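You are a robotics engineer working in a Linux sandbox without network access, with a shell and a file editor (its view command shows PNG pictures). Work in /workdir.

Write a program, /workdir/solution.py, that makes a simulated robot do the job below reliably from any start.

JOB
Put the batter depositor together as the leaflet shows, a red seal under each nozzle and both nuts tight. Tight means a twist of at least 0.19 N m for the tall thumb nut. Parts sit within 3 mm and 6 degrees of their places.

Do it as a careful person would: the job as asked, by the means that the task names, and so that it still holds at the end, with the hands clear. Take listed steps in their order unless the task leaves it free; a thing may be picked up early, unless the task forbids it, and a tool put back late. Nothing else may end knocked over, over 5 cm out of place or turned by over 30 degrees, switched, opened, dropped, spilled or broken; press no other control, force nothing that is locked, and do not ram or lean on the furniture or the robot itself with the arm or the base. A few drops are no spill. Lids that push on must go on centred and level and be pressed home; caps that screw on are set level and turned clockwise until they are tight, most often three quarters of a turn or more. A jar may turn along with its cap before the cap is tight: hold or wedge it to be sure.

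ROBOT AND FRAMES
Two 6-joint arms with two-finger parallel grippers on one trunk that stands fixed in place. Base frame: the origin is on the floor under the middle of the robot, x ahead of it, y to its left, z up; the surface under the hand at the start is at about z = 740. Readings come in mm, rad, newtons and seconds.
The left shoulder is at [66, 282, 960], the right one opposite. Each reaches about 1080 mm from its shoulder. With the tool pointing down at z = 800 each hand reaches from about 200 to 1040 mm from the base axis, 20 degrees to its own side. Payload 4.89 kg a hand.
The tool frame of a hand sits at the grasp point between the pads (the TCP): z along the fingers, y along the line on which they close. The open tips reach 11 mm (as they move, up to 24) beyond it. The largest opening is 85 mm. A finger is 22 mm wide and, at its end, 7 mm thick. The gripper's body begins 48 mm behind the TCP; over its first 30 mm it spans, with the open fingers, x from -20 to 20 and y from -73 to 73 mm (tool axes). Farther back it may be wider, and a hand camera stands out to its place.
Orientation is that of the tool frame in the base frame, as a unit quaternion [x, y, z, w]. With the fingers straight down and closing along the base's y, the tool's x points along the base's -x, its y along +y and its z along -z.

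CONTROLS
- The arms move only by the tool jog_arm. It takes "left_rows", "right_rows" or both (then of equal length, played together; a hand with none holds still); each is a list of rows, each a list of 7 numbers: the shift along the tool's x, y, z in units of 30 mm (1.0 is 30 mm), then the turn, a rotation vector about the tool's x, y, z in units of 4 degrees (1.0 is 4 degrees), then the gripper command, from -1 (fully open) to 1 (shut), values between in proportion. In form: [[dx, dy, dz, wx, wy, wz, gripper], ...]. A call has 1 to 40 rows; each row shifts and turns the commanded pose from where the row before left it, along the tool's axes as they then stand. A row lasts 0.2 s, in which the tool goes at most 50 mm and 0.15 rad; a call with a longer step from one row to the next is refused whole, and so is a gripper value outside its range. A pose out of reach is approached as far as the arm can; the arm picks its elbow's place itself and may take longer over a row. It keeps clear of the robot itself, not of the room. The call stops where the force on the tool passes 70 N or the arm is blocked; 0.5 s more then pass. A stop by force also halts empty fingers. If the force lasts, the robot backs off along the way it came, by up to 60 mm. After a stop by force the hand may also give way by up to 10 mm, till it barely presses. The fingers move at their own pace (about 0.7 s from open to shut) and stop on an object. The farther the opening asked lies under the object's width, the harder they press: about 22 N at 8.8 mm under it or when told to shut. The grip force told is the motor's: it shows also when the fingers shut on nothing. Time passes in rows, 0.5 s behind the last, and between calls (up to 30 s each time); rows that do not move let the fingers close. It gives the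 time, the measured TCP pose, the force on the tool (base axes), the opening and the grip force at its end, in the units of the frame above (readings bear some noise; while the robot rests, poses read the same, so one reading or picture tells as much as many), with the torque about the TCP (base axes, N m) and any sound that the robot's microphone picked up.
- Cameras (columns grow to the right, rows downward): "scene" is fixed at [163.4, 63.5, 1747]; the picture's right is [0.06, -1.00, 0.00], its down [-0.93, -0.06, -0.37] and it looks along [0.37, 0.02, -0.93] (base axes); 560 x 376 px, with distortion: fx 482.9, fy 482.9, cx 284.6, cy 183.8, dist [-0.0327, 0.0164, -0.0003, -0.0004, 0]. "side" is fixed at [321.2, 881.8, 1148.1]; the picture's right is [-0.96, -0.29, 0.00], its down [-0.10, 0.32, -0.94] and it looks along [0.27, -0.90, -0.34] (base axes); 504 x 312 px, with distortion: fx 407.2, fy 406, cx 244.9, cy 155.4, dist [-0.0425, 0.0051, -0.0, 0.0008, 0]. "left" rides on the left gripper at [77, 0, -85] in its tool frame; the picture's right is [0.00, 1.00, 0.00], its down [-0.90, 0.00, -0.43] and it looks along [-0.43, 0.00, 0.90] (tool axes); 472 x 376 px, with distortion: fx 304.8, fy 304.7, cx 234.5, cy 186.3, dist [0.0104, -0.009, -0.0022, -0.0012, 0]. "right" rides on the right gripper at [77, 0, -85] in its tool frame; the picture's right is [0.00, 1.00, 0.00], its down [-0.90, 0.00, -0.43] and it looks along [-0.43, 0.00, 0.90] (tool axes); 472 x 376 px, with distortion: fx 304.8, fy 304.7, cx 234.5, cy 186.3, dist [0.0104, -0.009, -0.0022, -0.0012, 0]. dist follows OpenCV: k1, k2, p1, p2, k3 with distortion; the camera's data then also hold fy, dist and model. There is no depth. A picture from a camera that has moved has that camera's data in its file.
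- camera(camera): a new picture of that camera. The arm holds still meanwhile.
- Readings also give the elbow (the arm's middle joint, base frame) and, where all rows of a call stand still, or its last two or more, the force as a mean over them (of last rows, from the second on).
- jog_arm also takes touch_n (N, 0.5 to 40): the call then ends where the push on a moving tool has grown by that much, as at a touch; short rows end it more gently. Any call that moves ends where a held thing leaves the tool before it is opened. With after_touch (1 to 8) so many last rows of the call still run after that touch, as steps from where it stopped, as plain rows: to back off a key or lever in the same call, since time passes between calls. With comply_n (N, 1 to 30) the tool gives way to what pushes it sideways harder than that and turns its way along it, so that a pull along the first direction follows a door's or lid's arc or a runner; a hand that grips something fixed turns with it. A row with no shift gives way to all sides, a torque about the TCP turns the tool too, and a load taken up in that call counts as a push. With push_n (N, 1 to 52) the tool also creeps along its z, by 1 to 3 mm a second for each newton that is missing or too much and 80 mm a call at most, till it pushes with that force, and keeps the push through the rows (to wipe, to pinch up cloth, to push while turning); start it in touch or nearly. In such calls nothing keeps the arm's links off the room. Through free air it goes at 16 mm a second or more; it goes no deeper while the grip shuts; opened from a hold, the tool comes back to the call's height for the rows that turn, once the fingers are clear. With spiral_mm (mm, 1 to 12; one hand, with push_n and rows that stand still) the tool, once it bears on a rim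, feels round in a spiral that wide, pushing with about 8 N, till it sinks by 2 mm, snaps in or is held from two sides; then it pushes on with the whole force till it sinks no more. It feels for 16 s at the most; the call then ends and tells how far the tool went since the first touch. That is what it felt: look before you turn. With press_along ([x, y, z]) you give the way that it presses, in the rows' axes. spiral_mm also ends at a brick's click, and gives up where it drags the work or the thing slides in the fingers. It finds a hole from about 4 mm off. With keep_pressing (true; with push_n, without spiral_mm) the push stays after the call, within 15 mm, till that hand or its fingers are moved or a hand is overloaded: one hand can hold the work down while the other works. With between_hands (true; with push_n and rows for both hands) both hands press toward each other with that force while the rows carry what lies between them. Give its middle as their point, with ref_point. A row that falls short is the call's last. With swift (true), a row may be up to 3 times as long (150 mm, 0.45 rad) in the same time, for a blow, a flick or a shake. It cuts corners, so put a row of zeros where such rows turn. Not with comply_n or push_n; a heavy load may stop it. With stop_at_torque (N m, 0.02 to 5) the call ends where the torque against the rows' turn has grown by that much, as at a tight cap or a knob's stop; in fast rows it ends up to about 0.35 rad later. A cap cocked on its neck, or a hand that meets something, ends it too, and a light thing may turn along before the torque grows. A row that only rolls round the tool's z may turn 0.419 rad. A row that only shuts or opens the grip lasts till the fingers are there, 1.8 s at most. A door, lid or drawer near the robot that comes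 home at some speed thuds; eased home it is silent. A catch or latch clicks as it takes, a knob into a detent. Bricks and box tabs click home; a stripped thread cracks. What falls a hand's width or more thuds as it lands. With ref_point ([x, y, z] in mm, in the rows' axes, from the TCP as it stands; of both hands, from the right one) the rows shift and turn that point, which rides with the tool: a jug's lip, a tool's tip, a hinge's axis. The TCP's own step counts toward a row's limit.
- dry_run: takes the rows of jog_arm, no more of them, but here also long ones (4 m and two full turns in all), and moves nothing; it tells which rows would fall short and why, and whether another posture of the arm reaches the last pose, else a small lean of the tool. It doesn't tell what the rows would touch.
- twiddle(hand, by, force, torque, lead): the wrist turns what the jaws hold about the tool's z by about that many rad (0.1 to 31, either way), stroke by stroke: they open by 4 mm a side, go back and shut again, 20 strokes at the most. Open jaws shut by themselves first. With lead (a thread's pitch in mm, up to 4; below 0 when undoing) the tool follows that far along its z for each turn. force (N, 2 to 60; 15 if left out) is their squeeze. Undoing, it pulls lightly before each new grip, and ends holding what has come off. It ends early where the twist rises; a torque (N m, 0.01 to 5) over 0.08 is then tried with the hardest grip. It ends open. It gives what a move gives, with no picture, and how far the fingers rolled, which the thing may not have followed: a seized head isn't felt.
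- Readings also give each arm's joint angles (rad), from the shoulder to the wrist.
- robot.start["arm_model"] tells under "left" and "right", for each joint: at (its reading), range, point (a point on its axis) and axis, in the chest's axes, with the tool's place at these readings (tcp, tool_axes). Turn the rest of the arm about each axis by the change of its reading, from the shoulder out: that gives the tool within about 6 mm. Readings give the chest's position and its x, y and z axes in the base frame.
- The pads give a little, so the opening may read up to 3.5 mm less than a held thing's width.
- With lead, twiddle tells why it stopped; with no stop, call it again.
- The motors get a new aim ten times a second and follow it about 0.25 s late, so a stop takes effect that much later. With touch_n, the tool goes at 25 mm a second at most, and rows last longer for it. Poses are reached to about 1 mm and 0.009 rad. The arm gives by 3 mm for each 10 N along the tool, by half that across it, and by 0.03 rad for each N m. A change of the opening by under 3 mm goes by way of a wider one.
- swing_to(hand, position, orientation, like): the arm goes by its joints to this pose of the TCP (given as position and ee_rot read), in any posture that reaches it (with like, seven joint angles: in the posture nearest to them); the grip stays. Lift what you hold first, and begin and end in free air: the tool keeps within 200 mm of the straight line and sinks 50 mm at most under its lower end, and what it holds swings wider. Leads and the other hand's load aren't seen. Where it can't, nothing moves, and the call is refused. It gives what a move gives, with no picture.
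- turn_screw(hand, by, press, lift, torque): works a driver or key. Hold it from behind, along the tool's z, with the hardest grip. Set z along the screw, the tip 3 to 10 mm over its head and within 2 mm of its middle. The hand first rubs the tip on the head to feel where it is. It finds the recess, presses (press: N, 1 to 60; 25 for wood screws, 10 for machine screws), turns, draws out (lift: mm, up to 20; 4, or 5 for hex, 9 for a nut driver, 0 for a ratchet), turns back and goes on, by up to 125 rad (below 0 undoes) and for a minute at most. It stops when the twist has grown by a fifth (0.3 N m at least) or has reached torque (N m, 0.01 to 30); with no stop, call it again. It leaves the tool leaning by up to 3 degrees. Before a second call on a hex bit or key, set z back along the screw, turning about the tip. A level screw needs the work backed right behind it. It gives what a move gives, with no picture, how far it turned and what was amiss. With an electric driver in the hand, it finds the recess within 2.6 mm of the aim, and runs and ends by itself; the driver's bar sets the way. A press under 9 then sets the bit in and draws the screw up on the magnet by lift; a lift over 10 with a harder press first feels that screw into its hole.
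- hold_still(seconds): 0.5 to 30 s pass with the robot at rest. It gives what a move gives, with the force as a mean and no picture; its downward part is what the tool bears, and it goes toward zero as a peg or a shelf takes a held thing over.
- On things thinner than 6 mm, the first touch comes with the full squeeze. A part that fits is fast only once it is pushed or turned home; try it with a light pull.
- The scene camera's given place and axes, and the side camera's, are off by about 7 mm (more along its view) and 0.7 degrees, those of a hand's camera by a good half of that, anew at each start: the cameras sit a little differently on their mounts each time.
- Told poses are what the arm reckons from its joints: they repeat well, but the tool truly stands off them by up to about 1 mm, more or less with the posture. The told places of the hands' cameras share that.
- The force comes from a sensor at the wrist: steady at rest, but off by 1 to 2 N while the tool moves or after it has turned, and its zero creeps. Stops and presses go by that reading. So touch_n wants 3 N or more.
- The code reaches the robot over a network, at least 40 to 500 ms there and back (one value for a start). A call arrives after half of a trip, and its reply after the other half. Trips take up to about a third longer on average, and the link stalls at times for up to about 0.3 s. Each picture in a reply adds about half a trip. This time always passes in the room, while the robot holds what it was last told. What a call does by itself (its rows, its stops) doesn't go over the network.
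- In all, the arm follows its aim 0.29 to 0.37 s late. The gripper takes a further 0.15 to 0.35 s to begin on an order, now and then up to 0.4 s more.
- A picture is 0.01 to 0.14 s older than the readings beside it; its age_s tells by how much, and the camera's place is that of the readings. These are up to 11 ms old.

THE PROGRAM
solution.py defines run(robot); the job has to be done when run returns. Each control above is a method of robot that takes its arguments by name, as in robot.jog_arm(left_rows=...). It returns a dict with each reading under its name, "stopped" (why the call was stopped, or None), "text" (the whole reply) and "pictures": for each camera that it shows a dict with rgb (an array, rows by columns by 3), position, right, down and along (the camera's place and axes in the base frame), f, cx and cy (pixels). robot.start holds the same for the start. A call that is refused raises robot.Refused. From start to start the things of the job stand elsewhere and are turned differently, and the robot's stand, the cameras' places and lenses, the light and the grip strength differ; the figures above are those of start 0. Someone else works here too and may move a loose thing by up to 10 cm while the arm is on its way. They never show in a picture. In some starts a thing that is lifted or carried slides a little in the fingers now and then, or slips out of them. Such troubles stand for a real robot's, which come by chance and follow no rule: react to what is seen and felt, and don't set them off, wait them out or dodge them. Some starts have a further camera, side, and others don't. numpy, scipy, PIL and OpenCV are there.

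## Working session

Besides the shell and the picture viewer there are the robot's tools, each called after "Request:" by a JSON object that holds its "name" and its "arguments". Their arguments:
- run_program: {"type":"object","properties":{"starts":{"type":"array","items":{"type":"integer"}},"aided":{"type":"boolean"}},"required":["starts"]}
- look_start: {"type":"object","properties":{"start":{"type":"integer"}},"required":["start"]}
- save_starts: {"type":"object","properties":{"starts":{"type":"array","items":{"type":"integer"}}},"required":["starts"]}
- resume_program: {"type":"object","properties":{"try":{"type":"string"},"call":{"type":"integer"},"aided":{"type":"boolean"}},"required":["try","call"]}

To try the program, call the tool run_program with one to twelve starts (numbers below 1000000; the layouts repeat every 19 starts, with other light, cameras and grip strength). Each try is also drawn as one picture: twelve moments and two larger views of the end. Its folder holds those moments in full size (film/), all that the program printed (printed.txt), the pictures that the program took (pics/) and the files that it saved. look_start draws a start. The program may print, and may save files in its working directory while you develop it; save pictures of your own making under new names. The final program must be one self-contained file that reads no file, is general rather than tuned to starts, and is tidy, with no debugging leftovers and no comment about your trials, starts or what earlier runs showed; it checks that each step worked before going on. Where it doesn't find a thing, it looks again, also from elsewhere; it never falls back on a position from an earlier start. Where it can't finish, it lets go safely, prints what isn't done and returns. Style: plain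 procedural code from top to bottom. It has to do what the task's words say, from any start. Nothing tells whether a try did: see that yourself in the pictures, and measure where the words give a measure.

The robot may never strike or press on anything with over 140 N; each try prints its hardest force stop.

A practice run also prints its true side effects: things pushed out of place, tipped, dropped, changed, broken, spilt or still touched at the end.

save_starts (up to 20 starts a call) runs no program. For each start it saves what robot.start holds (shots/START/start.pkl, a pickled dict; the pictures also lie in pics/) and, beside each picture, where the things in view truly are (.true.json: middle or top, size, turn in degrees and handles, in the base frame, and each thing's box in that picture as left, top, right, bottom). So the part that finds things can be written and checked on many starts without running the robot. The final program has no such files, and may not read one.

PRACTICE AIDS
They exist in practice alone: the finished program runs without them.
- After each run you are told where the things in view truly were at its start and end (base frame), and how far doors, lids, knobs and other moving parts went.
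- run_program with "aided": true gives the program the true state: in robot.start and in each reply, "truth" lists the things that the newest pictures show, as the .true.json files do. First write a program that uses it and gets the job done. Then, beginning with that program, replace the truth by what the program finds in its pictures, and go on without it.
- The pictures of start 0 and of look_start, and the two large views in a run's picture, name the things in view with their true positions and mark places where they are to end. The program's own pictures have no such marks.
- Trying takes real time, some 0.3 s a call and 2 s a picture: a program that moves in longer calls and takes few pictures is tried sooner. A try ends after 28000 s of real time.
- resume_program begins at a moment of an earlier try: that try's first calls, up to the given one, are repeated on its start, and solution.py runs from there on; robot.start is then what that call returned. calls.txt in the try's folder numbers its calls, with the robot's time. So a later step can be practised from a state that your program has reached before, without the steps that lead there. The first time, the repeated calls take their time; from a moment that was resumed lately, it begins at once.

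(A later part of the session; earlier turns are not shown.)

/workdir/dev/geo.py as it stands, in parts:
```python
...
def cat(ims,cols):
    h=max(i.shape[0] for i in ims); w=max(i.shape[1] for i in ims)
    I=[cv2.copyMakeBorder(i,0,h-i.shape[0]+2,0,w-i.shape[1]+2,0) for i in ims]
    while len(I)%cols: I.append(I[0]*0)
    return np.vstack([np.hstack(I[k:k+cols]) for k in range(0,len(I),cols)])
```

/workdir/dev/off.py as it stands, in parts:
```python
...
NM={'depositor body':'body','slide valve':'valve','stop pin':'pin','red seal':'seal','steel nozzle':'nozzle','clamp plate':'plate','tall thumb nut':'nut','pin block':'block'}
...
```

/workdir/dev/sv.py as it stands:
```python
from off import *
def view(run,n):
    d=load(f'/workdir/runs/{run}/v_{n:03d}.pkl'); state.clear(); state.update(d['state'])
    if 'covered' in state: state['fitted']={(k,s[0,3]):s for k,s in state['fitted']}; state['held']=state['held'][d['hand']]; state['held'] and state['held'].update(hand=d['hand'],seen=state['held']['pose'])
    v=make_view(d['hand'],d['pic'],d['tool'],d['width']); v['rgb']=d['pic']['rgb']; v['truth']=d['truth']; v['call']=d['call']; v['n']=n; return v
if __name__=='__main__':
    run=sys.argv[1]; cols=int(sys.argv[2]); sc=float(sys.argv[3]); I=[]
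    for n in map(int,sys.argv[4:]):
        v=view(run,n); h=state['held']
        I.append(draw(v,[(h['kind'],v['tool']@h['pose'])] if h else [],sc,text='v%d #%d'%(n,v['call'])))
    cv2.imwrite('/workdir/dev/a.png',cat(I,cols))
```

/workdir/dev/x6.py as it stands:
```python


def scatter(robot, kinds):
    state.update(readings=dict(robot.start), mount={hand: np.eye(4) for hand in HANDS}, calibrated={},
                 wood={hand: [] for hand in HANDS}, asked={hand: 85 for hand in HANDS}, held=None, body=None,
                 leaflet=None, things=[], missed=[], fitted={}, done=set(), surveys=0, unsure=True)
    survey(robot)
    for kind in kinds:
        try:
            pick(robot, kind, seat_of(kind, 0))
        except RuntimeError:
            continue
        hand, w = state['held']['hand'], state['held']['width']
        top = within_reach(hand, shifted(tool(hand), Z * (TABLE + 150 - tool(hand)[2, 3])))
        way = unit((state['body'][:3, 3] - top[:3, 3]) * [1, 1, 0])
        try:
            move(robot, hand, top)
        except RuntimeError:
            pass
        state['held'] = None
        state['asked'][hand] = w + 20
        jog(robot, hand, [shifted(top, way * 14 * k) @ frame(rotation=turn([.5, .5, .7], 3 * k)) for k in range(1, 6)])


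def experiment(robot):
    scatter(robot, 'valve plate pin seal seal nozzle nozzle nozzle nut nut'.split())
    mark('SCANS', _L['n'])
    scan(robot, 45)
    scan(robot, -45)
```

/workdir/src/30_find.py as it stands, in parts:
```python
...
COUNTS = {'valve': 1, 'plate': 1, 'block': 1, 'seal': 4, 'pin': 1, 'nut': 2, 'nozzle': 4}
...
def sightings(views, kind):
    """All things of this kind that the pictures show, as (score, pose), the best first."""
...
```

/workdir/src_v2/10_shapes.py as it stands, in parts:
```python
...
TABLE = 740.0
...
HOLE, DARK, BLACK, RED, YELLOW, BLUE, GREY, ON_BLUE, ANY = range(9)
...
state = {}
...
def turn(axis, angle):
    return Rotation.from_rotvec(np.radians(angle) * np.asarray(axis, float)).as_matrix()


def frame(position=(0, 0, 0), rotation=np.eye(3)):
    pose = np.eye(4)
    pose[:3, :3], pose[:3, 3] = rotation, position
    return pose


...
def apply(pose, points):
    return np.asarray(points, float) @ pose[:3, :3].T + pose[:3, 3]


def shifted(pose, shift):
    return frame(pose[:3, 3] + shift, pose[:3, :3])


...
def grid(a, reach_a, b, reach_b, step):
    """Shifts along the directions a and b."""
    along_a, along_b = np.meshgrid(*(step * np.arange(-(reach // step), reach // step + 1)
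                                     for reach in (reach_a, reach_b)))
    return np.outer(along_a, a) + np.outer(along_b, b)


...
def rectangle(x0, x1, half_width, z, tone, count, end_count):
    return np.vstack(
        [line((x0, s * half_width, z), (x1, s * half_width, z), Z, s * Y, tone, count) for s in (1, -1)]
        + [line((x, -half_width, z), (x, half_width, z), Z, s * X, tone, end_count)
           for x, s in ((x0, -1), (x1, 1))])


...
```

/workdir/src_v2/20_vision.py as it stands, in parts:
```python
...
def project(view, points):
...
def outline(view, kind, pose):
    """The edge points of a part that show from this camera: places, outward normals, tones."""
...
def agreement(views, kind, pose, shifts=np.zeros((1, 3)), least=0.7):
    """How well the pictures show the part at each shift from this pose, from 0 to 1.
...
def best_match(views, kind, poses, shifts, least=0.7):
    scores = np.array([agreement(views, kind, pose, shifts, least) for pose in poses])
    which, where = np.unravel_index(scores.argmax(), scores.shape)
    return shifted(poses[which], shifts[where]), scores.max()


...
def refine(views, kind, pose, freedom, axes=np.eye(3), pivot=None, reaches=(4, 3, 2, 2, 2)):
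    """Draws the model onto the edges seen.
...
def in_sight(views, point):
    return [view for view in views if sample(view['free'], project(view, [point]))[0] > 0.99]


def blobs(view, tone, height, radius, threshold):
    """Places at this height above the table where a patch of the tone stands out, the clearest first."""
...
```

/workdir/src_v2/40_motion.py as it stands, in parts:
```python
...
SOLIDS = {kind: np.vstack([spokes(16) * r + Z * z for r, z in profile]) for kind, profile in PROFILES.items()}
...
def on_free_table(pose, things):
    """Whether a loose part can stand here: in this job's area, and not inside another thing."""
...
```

Request:
{"name": "run_program", "arguments": {"starts": [38,39,40,41,43,44,46,51], "aided": true}}

```text
start 38: the program ran to its end; ended at 405 s after 186 calls; force stops 0; side effects: none; picture: runs/017_start38/film.png
truly, at the start (base frame, mm): depositor body middle [602.0, 84.0, 793.0], turned -88.0 degrees; slide valve middle [425.0, -184.0, 754.0], turned -173.0 degrees; stop pin middle [718.0, 134.0, 757.0], turned -59.0 degrees; red seal middle [527.0, 345.0, 744.0], turned 88.0 degrees; steel nozzle middle [729.0, 80.0, 759.0], turned -15.0 degrees; red seal middle [396.0, 181.0, 744.0], turned 67.0 degrees; steel nozzle middle [632.0, -159.0, 759.0], turned -46.0 degrees; red seal middle [616.0, 329.0, 744.0], turned -127.0 degrees; steel nozzle middle [723.0, -182.0, 759.0], turned -170.0 degrees; red seal middle [712.0, 362.0, 744.0], turned 131.0 degrees; steel nozzle middle [749.0, -280.0, 759.0], turned -36.0 degrees; clamp plate middle [501.0, 189.0, 744.0], turned -89.0 degrees; tall thumb nut middle [734.0, -40.0, 754.0], turned 89.0 degrees; tall thumb nut middle [712.0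, 20.0, 754.0], turned 71.0 degrees; vanilla ganache disc middle [635.0, 642.0, 748.0], turned -90.0 degrees; chocolate ganache disc middle [702.0, 642.0, 748.0], turned -90.0 degrees
truly, at the end (base frame, mm): depositor body middle [602.0, 84.0, 793.0], turned -88.0 degrees; slide valve middle [426.0, -183.0, 754.0], turned -174.0 degrees; stop pin middle [710.0, 55.0, 748.0], turned -2.0 degrees; red seal middle [527.0, 345.0, 744.0], turned 88.0 degrees; steel nozzle middle [729.0, 80.0, 759.0], turned -15.0 degrees; red seal middle [396.0, 181.0, 744.0], turned 67.0 degrees; steel nozzle middle [633.0, -147.0, 759.0], turned -25.0 degrees; red seal middle [615.0, 323.0, 744.0], turned -141.0 degrees; steel nozzle middle [710.0, -152.0, 759.0], turned -178.0 degrees; red seal middle [707.0, 352.0, 744.0], turned 150.0 degrees; steel nozzle middle [858.0, -505.0, 751.0], turned 172.0 degrees; clamp plate middle [513.0, 180.0, 744.0], turned -92.0 degrees; tall thumb nut middle [766.0, -77.0, 754.0], turned -3.0 degrees; tall thumb nut middle [687.0, 44.0, 752.0], turned 56.0 degrees; grinding cone middle [525.0, -510.0, 751.0], turned -90.0 degrees; grinding ring middle [605.0, -500.0, 755.0], turned -90.0 degrees

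start 39: the program ran to its end; ended at 388 s after 188 calls; force stops 0; side effects: none; picture: runs/017_start39/film.png
truly, at the start (base frame, mm): depositor body middle [607.0, 24.0, 793.0], turned 93.0 degrees; slide valve middle [495.0, -136.0, 754.0], turned -90.0 degrees; stop pin middle [732.0, -76.0, 757.0], turned 151.0 degrees; red seal middle [709.0, 51.0, 744.0], turned -1.0 degrees; steel nozzle middle [444.0, -121.0, 759.0], turned -145.0 degrees; red seal middle [623.0, 256.0, 744.0], turned -47.0 degrees; steel nozzle middle [404.0, -197.0, 759.0], turned 23.0 degrees; red seal middle [818.0, 299.0, 744.0], turned 155.0 degrees; steel nozzle middle [643.0, -193.0, 759.0], turned -39.0 degrees; red seal middle [496.0, 254.0, 744.0], turned 14.0 degrees; steel nozzle middle [632.0, -329.0, 759.0], turned -90.0 degrees; clamp plate middle [373.0, 99.0, 744.0], turned -172.0 degrees; tall thumb nut middle [701.0, -14.0, 754.0], turned -9.0 degrees; tall thumb nut middle [649.0, -283.0, 754.0], turned 7.0 degrees; pin block middle [730.0, 245.0, 751.0], turned -90.0 degrees; grinding ring middle [605.0, -500.0, 755.0], turned -90.0 degrees
truly, at the end (base frame, mm): depositor body middle [607.0, 24.0, 793.0], turned 93.0 degrees; slide valve middle [503.0, -123.0, 754.0], turned -94.0 degrees; stop pin middle [773.0, -22.0, 748.0], turned -12.0 degrees; red seal middle [709.0, 51.0, 744.0], turned -1.0 degrees; steel nozzle middle [444.0, -121.0, 759.0], turned -145.0 degrees; red seal middle [612.0, 219.0, 744.0], turned -2.0 degrees; steel nozzle middle [406.0, -305.0, 751.0], turned -19.0 degrees; red seal middle [818.0, 299.0, 744.0], turned 155.0 degrees; steel nozzle middle [638.0, -184.0, 759.0], turned -54.0 degrees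; red seal middle [498.0, 236.0, 744.0], turned 18.0 degrees; steel nozzle middle [559.0, -377.0, 751.0], turned -38.0 degrees; clamp plate middle [393.0, 93.0, 744.0], turned -176.0 degrees; tall thumb nut middle [687.0, -43.0, 754.0], turned -33.0 degrees; tall thumb nut middle [679.0, -338.0, 754.0], turned 36.0 degrees; grinding cone middle [525.0, -510.0, 751.0], turned -90.0 degrees; grinding ring middle [605.0, -500.0, 755.0], turned -90.0 degrees

start 40: the program ran to its end; ended at 393 s after 186 calls; force stops 0; side effects: none; picture: runs/017_start40/film.png
truly, at the start (base frame, mm): depositor body middle [780.0, 61.0, 793.0], turned -81.0 degrees; slide valve middle [789.0, -293.0, 754.0], turned -114.0 degrees; stop pin middle [749.0, 320.0, 757.0], turned 83.0 degrees; red seal middle [878.0, 328.0, 744.0], turned 106.0 degrees; steel nozzle middle [650.0, 138.0, 759.0], turned 19.0 degrees; red seal middle [638.0, 26.0, 744.0], turned 148.0 degrees; steel nozzle middle [637.0, -325.0, 759.0], turned 130.0 degrees; red seal middle [756.0, 245.0, 744.0], turned 46.0 degrees; steel nozzle middle [524.0, -127.0, 759.0], turned 61.0 degrees; red seal middle [685.0, 254.0, 744.0], turned 70.0 degrees; steel nozzle middle [638.0, -216.0, 759.0], turned 161.0 degrees; clamp plate middle [451.0, 149.0, 744.0], turned -25.0 degrees; tall thumb nut middle [623.0, -143.0, 754.0], turned 22.0 degrees; tall thumb nut middle [543.0, -227.0, 754.0], turned 19.0 degrees
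truly, at the end (base frame, mm): depositor body middle [780.0, 61.0, 793.0], turned -81.0 degrees; slide valve middle [787.0, -277.0, 754.0], turned -116.0 degrees; stop pin middle [821.0, 352.0, 748.0], turned 52.0 degrees; red seal middle [868.0, 307.0, 744.0], turned 98.0 degrees; steel nozzle middle [650.0, 138.0, 759.0], turned 19.0 degrees; red seal middle [638.0, 26.0, 744.0], turned 148.0 degrees; steel nozzle middle [638.0, -377.0, 751.0], turned -167.0 degrees; red seal middle [756.0, 245.0, 744.0], turned 46.0 degrees; steel nozzle middle [601.0, -283.0, 759.0], turned -34.0 degrees; red seal middle [704.0, 256.0, 744.0], turned 72.0 degrees; steel nozzle middle [579.0, -196.0, 751.0], turned 21.0 degrees; clamp plate middle [473.0, 142.0, 744.0], turned -29.0 degrees; tall thumb nut middle [609.0, -134.0, 753.0], turned -78.0 degrees; tall thumb nut middle [515.0, -263.0, 754.0], turned -83.0 degrees; grinding cone middle [625.0, -510.0, 751.0], turned -90.0 degrees; flour drawer middle [642.0, -606.0, 760.0], turned -84.0 degrees

start 41: the program ran to its end; ended at 349 s after 186 calls; force stops 0; side effects: none; picture: runs/017_start41/film.png
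truly, at the start (base frame, mm): depositor body middle [665.0, 0.0, 793.0], turned -90.0 degrees; slide valve middle [460.0, -284.0, 754.0], turned -39.0 degrees; stop pin middle [688.0, 208.0, 757.0], turned 161.0 degrees; red seal middle [777.0, 105.0, 744.0], turned 29.0 degrees; steel nozzle middle [486.0, -28.0, 759.0], turned -106.0 degrees; red seal middle [779.0, -1.0, 744.0], turned -160.0 degrees; steel nozzle middle [775.0, -213.0, 759.0], turned 78.0 degrees; red seal middle [833.0, 285.0, 744.0], turned 15.0 degrees; steel nozzle middle [966.0, -301.0, 759.0], turned -66.0 degrees; red seal middle [550.0, 46.0, 744.0], turned -141.0 degrees; steel nozzle middle [656.0, -222.0, 759.0], turned -120.0 degrees; clamp plate middle [469.0, 152.0, 744.0], turned -16.0 degrees; tall thumb nut middle [855.0, -274.0, 754.0], turned 34.0 degrees; tall thumb nut middle [876.0, -328.0, 754.0], turned 165.0 degrees; bronze bush middle [745.0, -535.0, 760.0], turned -90.0 degrees; grinding ring middle [655.0, -550.0, 755.0], turned -90.0 degrees
truly, at the end (base frame, mm): depositor body middle [665.0, 0.0, 793.0], turned -90.0 degrees; slide valve middle [449.0, -290.0, 750.0], turned -44.0 degrees; stop pin middle [683.0, 181.0, 748.0], turned 117.0 degrees; red seal middle [767.0, 95.0, 744.0], turned 25.0 degrees; steel nozzle middle [568.0, -38.0, 751.0], turned -100.0 degrees; red seal middle [779.0, -1.0, 744.0], turned -160.0 degrees; steel nozzle middle [772.0, -339.0, 759.0], turned 61.0 degrees; red seal middle [825.0, 263.0, 755.0], turned 23.0 degrees; steel nozzle middle [969.0, -302.0, 759.0], turned -63.0 degrees; red seal middle [550.0, 46.0, 744.0], turned -141.0 degrees; steel nozzle middle [644.0, -256.0, 751.0], turned 130.0 degrees; clamp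 plate middle [482.0, 140.0, 744.0], turned -15.0 degrees; tall thumb nut middle [957.0, -347.0, 752.0], turned 40.0 degrees; tall thumb nut middle [876.0, -336.0, 753.0], turned -155.0 degrees; grinding cone middle [575.0, -560.0, 751.0], turned -90.0 degrees; grinding ring middle [655.0, -550.0, 755.0], turned -90.0 degrees

start 43: the program ran to its end; ended at 381 s after 188 calls; force stops 0; side effects: none; picture: runs/017_start43/film.png
truly, at the start (base frame, mm): depositor body middle [750.0, -26.0, 793.0], turned -92.0 degrees; slide valve middle [593.0, -229.0, 754.0], turned -172.0 degrees; stop pin middle [826.0, 274.0, 757.0], turned 75.0 degrees; red seal middle [755.0, 162.0, 744.0], turned -89.0 degrees; steel nozzle middle [993.0, -307.0, 759.0], turned -31.0 degrees; red seal middle [866.0, 341.0, 744.0], turned 40.0 degrees; steel nozzle middle [937.0, -386.0, 759.0], turned -35.0 degrees; red seal middle [787.0, 231.0, 744.0], turned 179.0 degrees; steel nozzle middle [874.0, 49.0, 759.0], turned -159.0 degrees; red seal middle [709.0, 348.0, 744.0], turned -30.0 degrees; steel nozzle middle [867.0, -47.0, 759.0], turned 165.0 degrees; clamp plate middle [530.0, 71.0, 744.0], turned -130.0 degrees; tall thumb nut middle [631.0, -300.0, 754.0], turned 157.0 degrees; tall thumb nut middle [797.0, -193.0, 754.0], turned -98.0 degrees; pin block middle [880.0, 195.0, 751.0], turned -90.0 degrees; grinding cone middle [675.0, -560.0, 751.0], turned -90.0 degrees
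truly, at the end (base frame, mm): depositor body middle [750.0, -26.0, 793.0], turned -92.0 degrees; slide valve middle [595.0, -227.0, 754.0], turned -172.0 degrees; stop pin middle [827.0, 243.0, 748.0], turned 6.0 degrees; red seal middle [755.0, 152.0, 744.0], turned -88.0 degrees; steel nozzle middle [993.0, -307.0, 759.0], turned -31.0 degrees; red seal middle [866.0, 341.0, 744.0], turned 40.0 degrees; steel nozzle middle [891.0, -353.0, 751.0], turned -162.0 degrees; red seal middle [787.0, 231.0, 744.0], turned 179.0 degrees; steel nozzle middle [831.0, 78.0, 751.0], turned -110.0 degrees; red seal middle [632.0, 280.0, 744.0], turned -144.0 degrees; steel nozzle middle [880.0, 18.0, 751.0], turned 169.0 degrees; clamp plate middle [549.0, 64.0, 744.0], turned -133.0 degrees; tall thumb nut middle [634.0, -287.0, 752.0], turned 139.0 degrees; tall thumb nut middle [833.0, -211.0, 754.0], turned -166.0 degrees; grinding cone middle [675.0, -560.0, 751.0], turned -90.0 degrees; grinding ring middle [755.0, -550.0, 755.0], turned -90.0 degrees

start 44: the program ran to its end; ended at 354 s after 181 calls; force stops 0; side effects: none; picture: runs/017_start44/film.png
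truly, at the start (base frame, mm): depositor body middle [715.0, 50.0, 793.0], turned -90.0 degrees; slide valve middle [614.0, -157.0, 754.0], turned 94.0 degrees; stop pin middle [564.0, 178.0, 757.0], turned 18.0 degrees; red seal middle [588.0, 226.0, 744.0], turned -1.0 degrees; steel nozzle middle [816.0, 12.0, 759.0], turned -57.0 degrees; red seal middle [670.0, 287.0, 744.0], turned 67.0 degrees; steel nozzle middle [881.0, -207.0, 759.0], turned 20.0 degrees; red seal middle [822.0, 161.0, 744.0], turned -5.0 degrees; steel nozzle middle [751.0, -226.0, 759.0], turned 0.0 degrees; red seal middle [764.0, 231.0, 744.0], turned -167.0 degrees; steel nozzle middle [832.0, -151.0, 759.0], turned -159.0 degrees; clamp plate middle [505.0, -55.0, 744.0], turned 79.0 degrees; tall thumb nut middle [731.0, -335.0, 754.0], turned -31.0 degrees; tall thumb nut middle [766.0, -142.0, 754.0], turned 145.0 degrees; grinding ring middle [705.0, -500.0, 755.0], turned -90.0 degrees; grinding cone middle [625.0, -510.0, 751.0], turned -90.0 degrees
truly, at the end (base frame, mm): depositor body middle [715.0, 50.0, 793.0], turned -90.0 degrees; slide valve middle [623.0, -143.0, 754.0], turned 92.0 degrees; stop pin middle [534.0, 91.0, 748.0], turned -25.0 degrees; red seal middle [617.0, 224.0, 744.0], turned -10.0 degrees; steel nozzle middle [816.0, 12.0, 759.0], turned -57.0 degrees; red seal middle [692.0, 313.0, 744.0], turned 176.0 degrees; steel nozzle middle [896.0, -217.0, 759.0], turned 12.0 degrees; red seal middle [822.0, 161.0, 744.0], turned -5.0 degrees; steel nozzle middle [767.0, -217.0, 759.0], turned -3.0 degrees; red seal middle [764.0, 231.0, 744.0], turned -167.0 degrees; steel nozzle middle [832.0, -221.0, 759.0], turned 180.0 degrees; clamp plate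 middle [525.0, -47.0, 744.0], turned 75.0 degrees; tall thumb nut middle [827.0, -389.0, 752.0], turned -32.0 degrees; tall thumb nut middle [704.0, -126.0, 754.0], turned 52.0 degrees; grinding cone middle [625.0, -510.0, 751.0], turned -90.0 degrees; flour drawer middle [642.0, -606.0, 760.0], turned -84.0 degrees

start 46: the program ran to its end; ended at 400 s after 182 calls; force stops 0; side effects: none; picture: runs/017_start46/film.png
truly, at the start (base frame, mm): depositor body middle [644.0, -98.0, 793.0], turned -91.0 degrees; slide valve middle [542.0, -304.0, 754.0], turned -92.0 degrees; stop pin middle [734.0, -153.0, 757.0], turned 58.0 degrees; red seal middle [654.0, 119.0, 744.0], turned 12.0 degrees; steel nozzle middle [465.0, -373.0, 759.0], turned -174.0 degrees; red seal middle [780.0, 217.0, 744.0], turned -69.0 degrees; steel nozzle middle [770.0, -234.0, 759.0], turned 19.0 degrees; red seal middle [861.0, 168.0, 744.0], turned -150.0 degrees; steel nozzle middle [778.0, -60.0, 759.0], turned -76.0 degrees; red seal middle [750.0, 14.0, 744.0], turned 28.0 degrees; steel nozzle middle [718.0, -498.0, 759.0], turned -154.0 degrees; clamp plate middle [457.0, 55.0, 744.0], turned 134.0 degrees; tall thumb nut middle [605.0, -419.0, 754.0], turned -45.0 degrees; tall thumb nut middle [615.0, -295.0, 754.0], turned -15.0 degrees; pin block middle [780.0, 95.0, 751.0], turned -90.0 degrees; grinding ring middle [655.0, -650.0, 755.0], turned -90.0 degrees
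truly, at the end (base frame, mm): depositor body middle [644.0, -98.0, 793.0], turned -91.0 degrees; slide valve middle [579.0, -293.0, 750.0], turned -90.0 degrees; stop pin middle [804.0, -194.0, 748.0], turned 166.0 degrees; red seal middle [652.0, 94.0, 744.0], turned 19.0 degrees; steel nozzle middle [474.0, -363.0, 759.0], turned -170.0 degrees; red seal middle [830.0, 220.0, 744.0], turned -107.0 degrees; steel nozzle middle [753.0, -210.0, 759.0], turned 26.0 degrees; red seal middle [861.0, 168.0, 744.0], turned -150.0 degrees; steel nozzle middle [778.0, -60.0, 759.0], turned -76.0 degrees; red seal middle [750.0, 14.0, 744.0], turned 28.0 degrees; steel nozzle middle [780.0, -575.0, 759.0], turned -163.0 degrees; clamp plate middle [467.0, 48.0, 744.0], turned 132.0 degrees; tall thumb nut middle [609.0, -419.0, 754.0], turned -45.0 degrees; tall thumb nut middle [615.0, -295.0, 754.0], turned -15.0 degrees; grinding cone middle [575.0, -660.0, 751.0], turned -90.0 degrees; grinding ring middle [655.0, -650.0, 755.0], turned -90.0 degrees

start 51: the program ran to its end; ended at 399 s after 181 calls; force stops 0; side effects: none; picture: runs/017_start51/film.png
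truly, at the start (base frame, mm): depositor body middle [726.0, 53.0, 793.0], turned -93.0 degrees; slide valve middle [611.0, -100.0, 754.0], turned -93.0 degrees; stop pin middle [578.0, 105.0, 757.0], turned -17.0 degrees; red seal middle [526.0, 83.0, 744.0], turned 134.0 degrees; steel nozzle middle [435.0, -67.0, 759.0], turned 96.0 degrees; red seal middle [832.0, 106.0, 744.0], turned 100.0 degrees; steel nozzle middle [684.0, -190.0, 759.0], turned -139.0 degrees; red seal middle [877.0, 346.0, 744.0], turned -175.0 degrees; steel nozzle middle [904.0, -316.0, 759.0], turned -134.0 degrees; red seal middle [541.0, 292.0, 744.0], turned -174.0 degrees; steel nozzle middle [769.0, -151.0, 759.0], turned -22.0 degrees; clamp plate middle [476.0, 185.0, 744.0], turned -4.0 degrees; tall thumb nut middle [711.0, -116.0, 754.0], turned -76.0 degrees; tall thumb nut middle [880.0, -258.0, 754.0], turned -135.0 degrees; grinding cone middle [625.0, -510.0, 751.0], turned -90.0 degrees; grinding ring middle [705.0, -500.0, 755.0], turned -90.0 degrees
truly, at the end (base frame, mm): depositor body middle [726.0, 53.0, 793.0], turned -93.0 degrees; slide valve middle [617.0, -86.0, 754.0], turned -97.0 degrees; stop pin middle [634.0, 98.0, 757.0], turned -149.0 degrees; red seal middle [526.0, 83.0, 744.0], turned 134.0 degrees; steel nozzle middle [435.0, -67.0, 759.0], turned 96.0 degrees; red seal middle [832.0, 106.0, 744.0], turned 100.0 degrees; steel nozzle middle [684.0, -186.0, 761.0], turned -131.0 degrees; red seal middle [866.0, 328.0, 744.0], turned -167.0 degrees; steel nozzle middle [996.0, -305.0, 751.0], turned -55.0 degrees; red seal middle [500.0, 254.0, 744.0], turned -177.0 degrees; steel nozzle middle [696.0, -157.0, 759.0], turned 53.0 degrees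; clamp plate middle [492.0, 174.0, 744.0], turned -8.0 degrees; tall thumb nut middle [733.0, -274.0, 752.0], turned 77.0 degrees; tall thumb nut middle [758.0, -164.0, 752.0], turned -176.0 degrees; grinding cone middle [625.0, -510.0, 751.0], turned -90.0 degrees; flour drawer middle [642.0, -606.0, 760.0], turned -84.0 degrees
```

```bash
cd /workdir/dev && cat >> off.py <<'E'
def runtruth(V):
    T={}
    for v in V:
        for t in v['truth']: T[(NM.get(t['name'],t['name']),tuple(np.round(np.array(t['centre'])/6)))]=t
    out=[]
    for (n,_),t in T.items():
        if not any(n==m and np.linalg.norm(c-t['centre'])<4 for m,c,_ in out): out.append((n,np.array(t['centre']),t))
    return out
def crop(v,c,size=100,scale=2,items=(),text=''):
    p=project(v,np.array([c],float))[0].round()
    im=cv2.resize(cv2.getRectSubPix(v['rgb'][...,::-1].copy(),(size,size),(p[0]-.5,p[1]-.5)),None,fx=scale,fy=scale,interpolation=cv2.INTER_CUBIC)
    for kind,pose in items:
        for x,y in ((project(v,outline(v,kind,pose)[0])-p+size/2+.5)*scale-.5).round().astype(int): cv2.rectangle(im,(x,y),(x,y),(0,255,0),-1)
    im=im[::-1,::-1].copy(); cv2.putText(im,text,(3,12),0,0.42,(0,0,0),3); cv2.putText(im,text,(3,12),0,.42,(0,255,255)); return im
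def nviews(run): return len(glob.glob(f'/workdir/runs/{run}/v_*.pkl'))
E
cat > t11.py <<'E'
from sv import *
I=[];O={}
for s in (38,39,40,41,43,44,46,51):
    run=f'017_start{s}'; N=nviews(run); V=[view(run,n) for n in range(N-12,N)]
    print(s,end=': ')
    for n,c,t in runtruth(V):
        if n not in COUNTS and n!='body': O[n]=(c-state['leaflet'][:3,3]*[1,1,0]-TABLE*Z).round(),t['size'],t['yaw']
        if n in COUNTS and t['tilt']>1:
            print(n,t['tilt'],end=', ')
            if not (n=='nozzle' and 105<t['tilt']<112 and s!=51) and not (n in('nut','pin') and 72<t['tilt']<92 and s>39):
                v=min(in_sight(V,c),key=lambda v:np.linalg.norm(v['told'][:3,3]-c)); I.append(crop(v,c,*((200,1) if n=='valve' else (100,2)),text=f"{s} {n} {t['tilt']}"))
    print()
for k,v in O.items(): print(k,v)
cv2.imwrite('a.png',cat(I,7))
E
python3 t11.py; grep -c "grip on" ../runs/017*/log.txt
```

```text
38: pin 90, nozzle 109, nut 180, nut 74, 
39: pin 90, seal 180, nozzle 109, nozzle 109, nut 180, nut 180, 
40: pin 90, nozzle 109, nozzle 109, nut 90, nut 180, 
41: valve 90, pin 90, nozzle 109, seal 90, nozzle 109, nut 74, nut 90, 
43: pin 90, nozzle 109, nozzle 109, seal 180, nozzle 109, nut 74, nut 180, 
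44: pin 90, seal 180, nut 74, nut 180, 
46: valve 90, pin 90, 
51: pin 180, nozzle 8, nozzle 109, nut 74, nut 74, 
grinding cone (array([-258., -508.,   11.]), [31.0, 31.0, 22.0], -90.0)
flour drawer (array([-241., -604.,   20.]), [59.0, 109.0, 40.0], -84.0)
leaflet (array([ 96.,   2., 133.]), [420.0, 193.0, 265.0], -90.0)
vanilla ganache disc (array([-134.,  651.,    8.]), [38.0, 38.0, 8.0], -90.0)
bronze bush (array([ -88., -483.,   20.]), [24.0, 24.0, 17.0], -90.0)
mill spindle (array([ -88., -588.,   76.]), [18.0, 18.0, 143.0], -90.0)
grinding ring (array([-178., -498.,   15.]), [52.0, 51.0, 30.0], -90.0)
chocolate ganache disc (array([-67., 651.,   8.]), [38.0, 38.0, 8.0], -90.0)
../runs/017_start38/log.txt:0
../runs/017_start39/log.txt:0
../runs/017_start40/log.txt:0
../runs/017_start41/log.txt:0
../runs/017_start43/log.txt:0
../runs/017_start44/log.txt:0
../runs/017_start46/log.txt:0
../runs/017_start51/log.txt:0
```

View /workdir/dev/a.png

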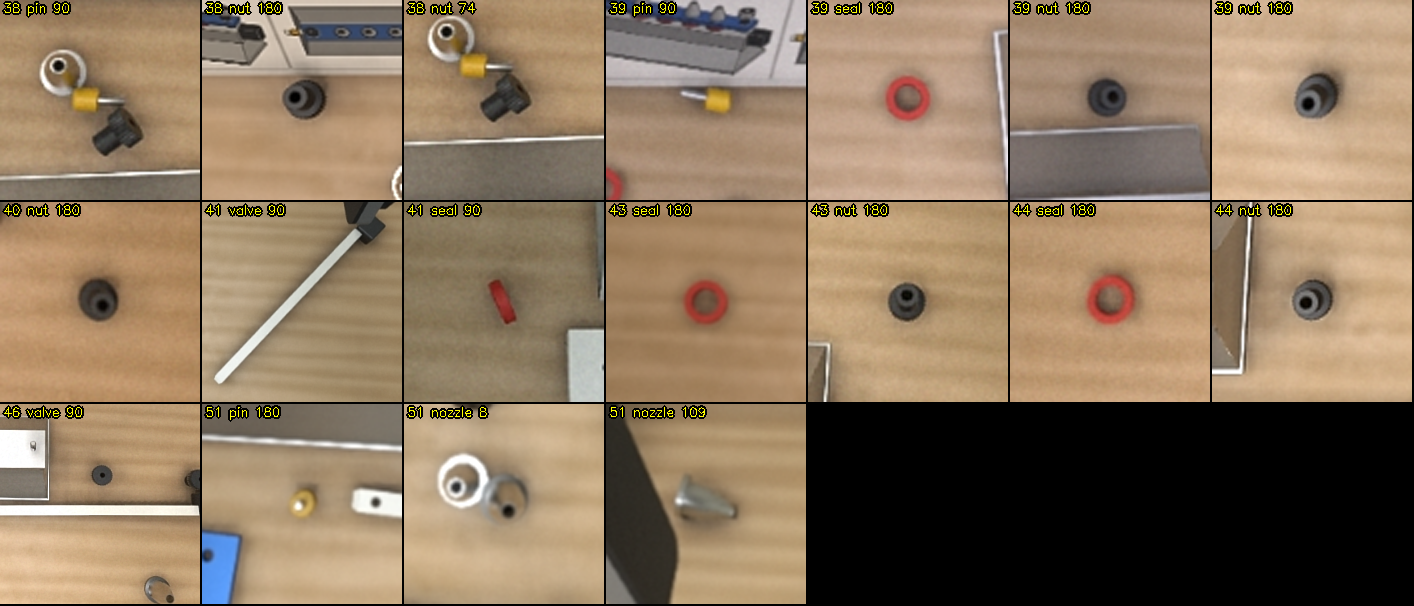

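```bash
cd /workdir/dev && cat > t12.py <<'E'
from sv import *
RT={'seal':(0,90),'pin':(0,90,180),'nozzle':(0,109),'nut':(0,74,90,180)}
MID={'seal':4,'pin':26,'nozzle':12,'nut':18}
LM={'seal': (RED, 12, 12, 0.12), 'pin': (YELLOW, 8, 9, 0.25), 'nozzle': (GREY, 12, 16, 0.03),'nut': (DARK, 12, 14, 0.3)}
CZ={'seal':4,'pin':17.5,'nozzle':19,'nut':14}
def rest(kind,a):
    p=frame(rotation=turn(Y,a))@frame(-MID[kind]*Z); return shifted(p,-Z*apply(p,SOLIDS[kind])[:,2].min())
for run,off in [(r.split(':')[0],int(r.split(':')[1])) for r in sys.argv[1:]]:
    N=nviews(run)-off; V=[view(run,n) for n in range(N-12,N)]; T=runtruth(V); print('==',run)
    for kind in RT:
        t0=time.time(); P=np.vstack([blobs(v,*LM[kind]) for v in V])*[1,1,0]+TABLE*Z
        P=np.array([p for p in P if on_free_table(frame(p),[])]).reshape(-1,3); C=[]
        D=np.linalg.norm(P[:,None]-P,axis=2)<14
        for row in D[np.argsort(-D.sum(1))]:
            c=P[row].mean(0)
            if row.sum()>=2 and all(np.linalg.norm(c-o)>16 for o in C): C.append(c)
        R=[]
        for c in C:
            near=sorted(in_sight(V,c),key=lambda v:np.linalg.norm(v['told'][:3,3]-c))[:5]; r=[]
            for a in RT[kind]:
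                p,s=best_match(near,'loose '+kind,[frame(c,turn(Z,y))@rest(kind,a) for y in (range(0,360,20) if a%180 else (0,))],grid(X,10,Y,10,2))
                p=refine(near,'loose '+kind,p,np.array([3,3,1,0,0,10.])); r.append((agreement(near,'loose '+kind,p)[0],a,p))
            r.sort(key=lambda x:-x[0]); R.append(r)
        R.sort(key=lambda r:-r[0][0]); out=''
        def tt(p): 
            d,t=min([(np.linalg.norm(c-apply(p,CZ[kind]*Z)),t['tilt']) for n,c,t in T if n==kind]); return f"T{t}e{d:.0f}" if d<20 else 'X'
        for r in R[:COUNTS[kind]+2]: out+=f" {r[0][1]}:{r[0][0]:.2f}/{r[1][1]}:{r[1][0]:.2f}[{tt(r[0][2])}]"
        print(f"{kind} n{len(C)} t{time.time()-t0:.0f}",out,'| old',' '.join(f"{s:.2f}[{tt(p)}]" for s,p in [x for x in sightings(V,kind) if on_free_table(x[1],[])][:COUNTS[kind]+1] if not tt(p).startswith('T0') ))
E
(python3 t12.py 017_start38:0 017_start41:0 016_start23:4 > o1 &  python3 t12.py 017_start43:0 017_start51:0 016_start24:4 > o2; wait); cat o1 o2
```

```text
== 017_start38
seal n7 t2  0:0.88/90:0.41[T0e1] 0:0.88/90:0.41[T0e1] 0:0.86/90:0.49[T0e1] 0:0.83/90:0.45[T0e1] 0:0.83/90:0.48[T0e1] 0:0.42/90:0.24[X] | old 0.27[X]
pin n3 t1  90:0.67/180:0.58[T90e1] 0:0.48/180:0.24[X] 0:0.41/180:0.25[X] | old 0.73[X] 0.70[X]
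nozzle n47 t16  0:0.82/109:0.26[T0e1] 0:0.82/109:0.28[T0e1] 0:0.82/109:0.29[T0e2] 0:0.80/109:0.31[T0e1] 0:0.65/109:0.41[X] 0:0.63/109:0.16[T0e1] | old 0.62[X] 0.52[X]
nut n34 t16  180:0.95/74:0.57[T180e0] 74:0.85/90:0.71[T74e1] 0:0.80/180:0.50[X] 0:0.76/180:0.46[X] | old 0.71[T180e5] 0.57[T74e12] 0.57[X]
== 017_start41
seal n6 t2  0:0.84/90:0.39[T0e1] 0:0.84/90:0.36[T0e1] 0:0.83/90:0.37[T0e1] 90:0.79/0:0.23[T90e2] 0:0.43/90:0.21[X] 0:0.33/90:0.24[T0e6] | old 0.21[X] 0.15[T90e14]
pin n2 t1  90:0.61/180:0.56[T90e1] 0:0.25/90:0.17[X] | old 0.71[X] 0.55[X]
nozzle n47 t12  109:0.57/0:0.26[T109e1] 109:0.47/0:0.27[T109e1] 109:0.47/0:0.12[X] 109:0.46/0:0.09[X] 109:0.44/0:0.41[X] 0:0.43/109:0.42[X] | old 0.52[X] 0.51[X] 0.45[X]
nut n29 t13  90:0.84/74:0.74[T90e1] 74:0.76/90:0.73[T74e2] 0:0.65/180:0.43[X] 90:0.63/74:0.56[X] | old 0.54[T90e13] 0.53[T74e5] 0.45[X]
== 016_start23
seal n1 t0  0:0.56/90:0.30[X] | old 0.37[X]
pin n2 t1  0:0.27/180:0.27[X] 0:0.18/90:0.15[X] | old 0.77[X] 0.72[X]
nozzle n38 t9  0:0.51/109:0.42[X] 0:0.48/109:0.30[X] 0:0.46/109:0.35[X] 109:0.40/0:0.19[T109e1] 109:0.39/0:0.35[X] 109:0.36/0:0.13[X] | old 0.58[X] 0.51[X] 0.46[X] 0.43[T109e12] 0.41[X]
nut n26 t10  0:0.91/180:0.56[T0e1] 0:0.88/180:0.65[T0e1] 0:0.77/180:0.49[X] 180:0.66/90:0.54[X] | old 0.61[X]
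== 017_start43
seal n7 t3  0:0.88/90:0.46[T0e0] 0:0.88/90:0.42[T0e0] 0:0.84/90:0.50[T0e0] 0:0.83/90:0.42[T180e1] 0:0.83/90:0.40[T180e1] 0:0.82/90:0.40[T0e1] | old 0.99[T180e1] 0.16[X]
pin n3 t1  90:0.80/180:0.62[T90e0] 0:0.39/180:0.20[X] 0:0.31/180:0.20[X] | old 0.73[X] 0.72[X]
nozzle n58 t16  0:0.66/109:0.38[X] 0:0.53/109:0.43[X] 109:0.48/0:0.23[T109e1] 109:0.40/0:0.32[X] 109:0.40/0:0.26[T109e6] 109:0.39/0:0.22[T109e10] | old 0.54[X] 0.52[X] 0.52[X] 0.48[X]
nut n27 t13  180:0.97/74:0.50[T180e0] 74:0.82/90:0.62[T74e1] 0:0.76/180:0.49[X] 180:0.65/74:0.53[X] | old 0.65[T180e4] 0.65[X] 0.60[X]
== 017_start51
seal n7 t2  0:0.84/90:0.49[T0e1] 0:0.84/90:0.49[T0e1] 0:0.83/90:0.35[T0e1] 0:0.81/90:0.30[T0e1] 0:0.81/90:0.35[T0e1] 0:0.51/90:0.24[X] | old 0.14[X]
pin n3 t1  180:0.60/0:0.29[T180e1] 0:0.36/180:0.25[X] 0:0.33/180:0.27[X] | old 0.77[X] 0.76[X]
nozzle n55 t15  0:0.66/109:0.35[T0e2] 0:0.66/109:0.35[T0e2] 0:0.65/109:0.24[T0e2] 0:0.62/109:0.22[T0e1] 0:0.62/109:0.23[T8e4] 0:0.60/109:0.38[X] | old 0.63[T8e4] 0.62[X] 0.55[X]
nut n30 t13  74:0.82/90:0.70[T74e2] 74:0.81/90:0.65[T74e1] 0:0.78/180:0.59[X] 0:0.75/180:0.53[X] | old 0.67[T74e6] 0.64[X] 0.57[T74e11]
== 016_start24
seal n1 t0  0:0.59/90:0.15[X] | old 0.33[X] 0.24[X] 0.23[X] 0.23[X] 0.14[X]
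pin n2 t1  0:0.40/180:0.35[X] 0:0.15/180:0.15[X] | old 0.74[X] 0.70[X]
nozzle n48 t11  0:0.80/109:0.35[T0e2] 0:0.78/109:0.36[T0e2] 0:0.77/109:0.36[T0e2] 0:0.58/109:0.39[X] 0:0.53/109:0.31[X] 0:0.48/109:0.36[X] | old 0.49[X] 0.49[X] 0.49[X]
nut n23 t10  0:0.92/180:0.55[T0e1] 0:0.90/180:0.60[T0e1] 0:0.75/180:0.54[X] 180:0.71/74:0.63[X] | old 0.64[X]
```

```bash
cd /workdir/dev && cat > t13.py <<'E'
exec(open('t12.py').read().split('for run,off')[0])
I=[];kind='nozzle'
for run,off in [(r.split(':')[0],int(r.split(':')[1])) for r in sys.argv[1:]]:
    N=nviews(run)-off; V=[view(run,n) for n in range(N-12,N)]; T=runtruth(V)
    for n,c,t in T:
        if n==kind and t['tilt']>100:
            near=sorted(in_sight(V,c),key=lambda v:np.linalg.norm(v['told'][:3,3]-c))[:5]
            p,s=best_match(near,'loose nozzle',[frame([*c[:2],TABLE],turn(Z,y))@rest(kind,109) for y in range(0,360,10)],grid(X,10,Y,10,1))
            p=refine(near,'loose '+kind,p,np.array([3,3,1,0,0,10.]))
            for v in (near[0],near[-1]): I+=[crop(v,c,48,4,[('loose nozzle',p)],'%s %.2f'%(run[-2:],agreement([v],'loose nozzle',p)[0]))]
cv2.imwrite('a.png',cat(I,6))
E
python3 t13.py 017_start41:0 016_start23:4 017_start43:0 016_start24:4 017_start39:0
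```

```text
(no output)
```

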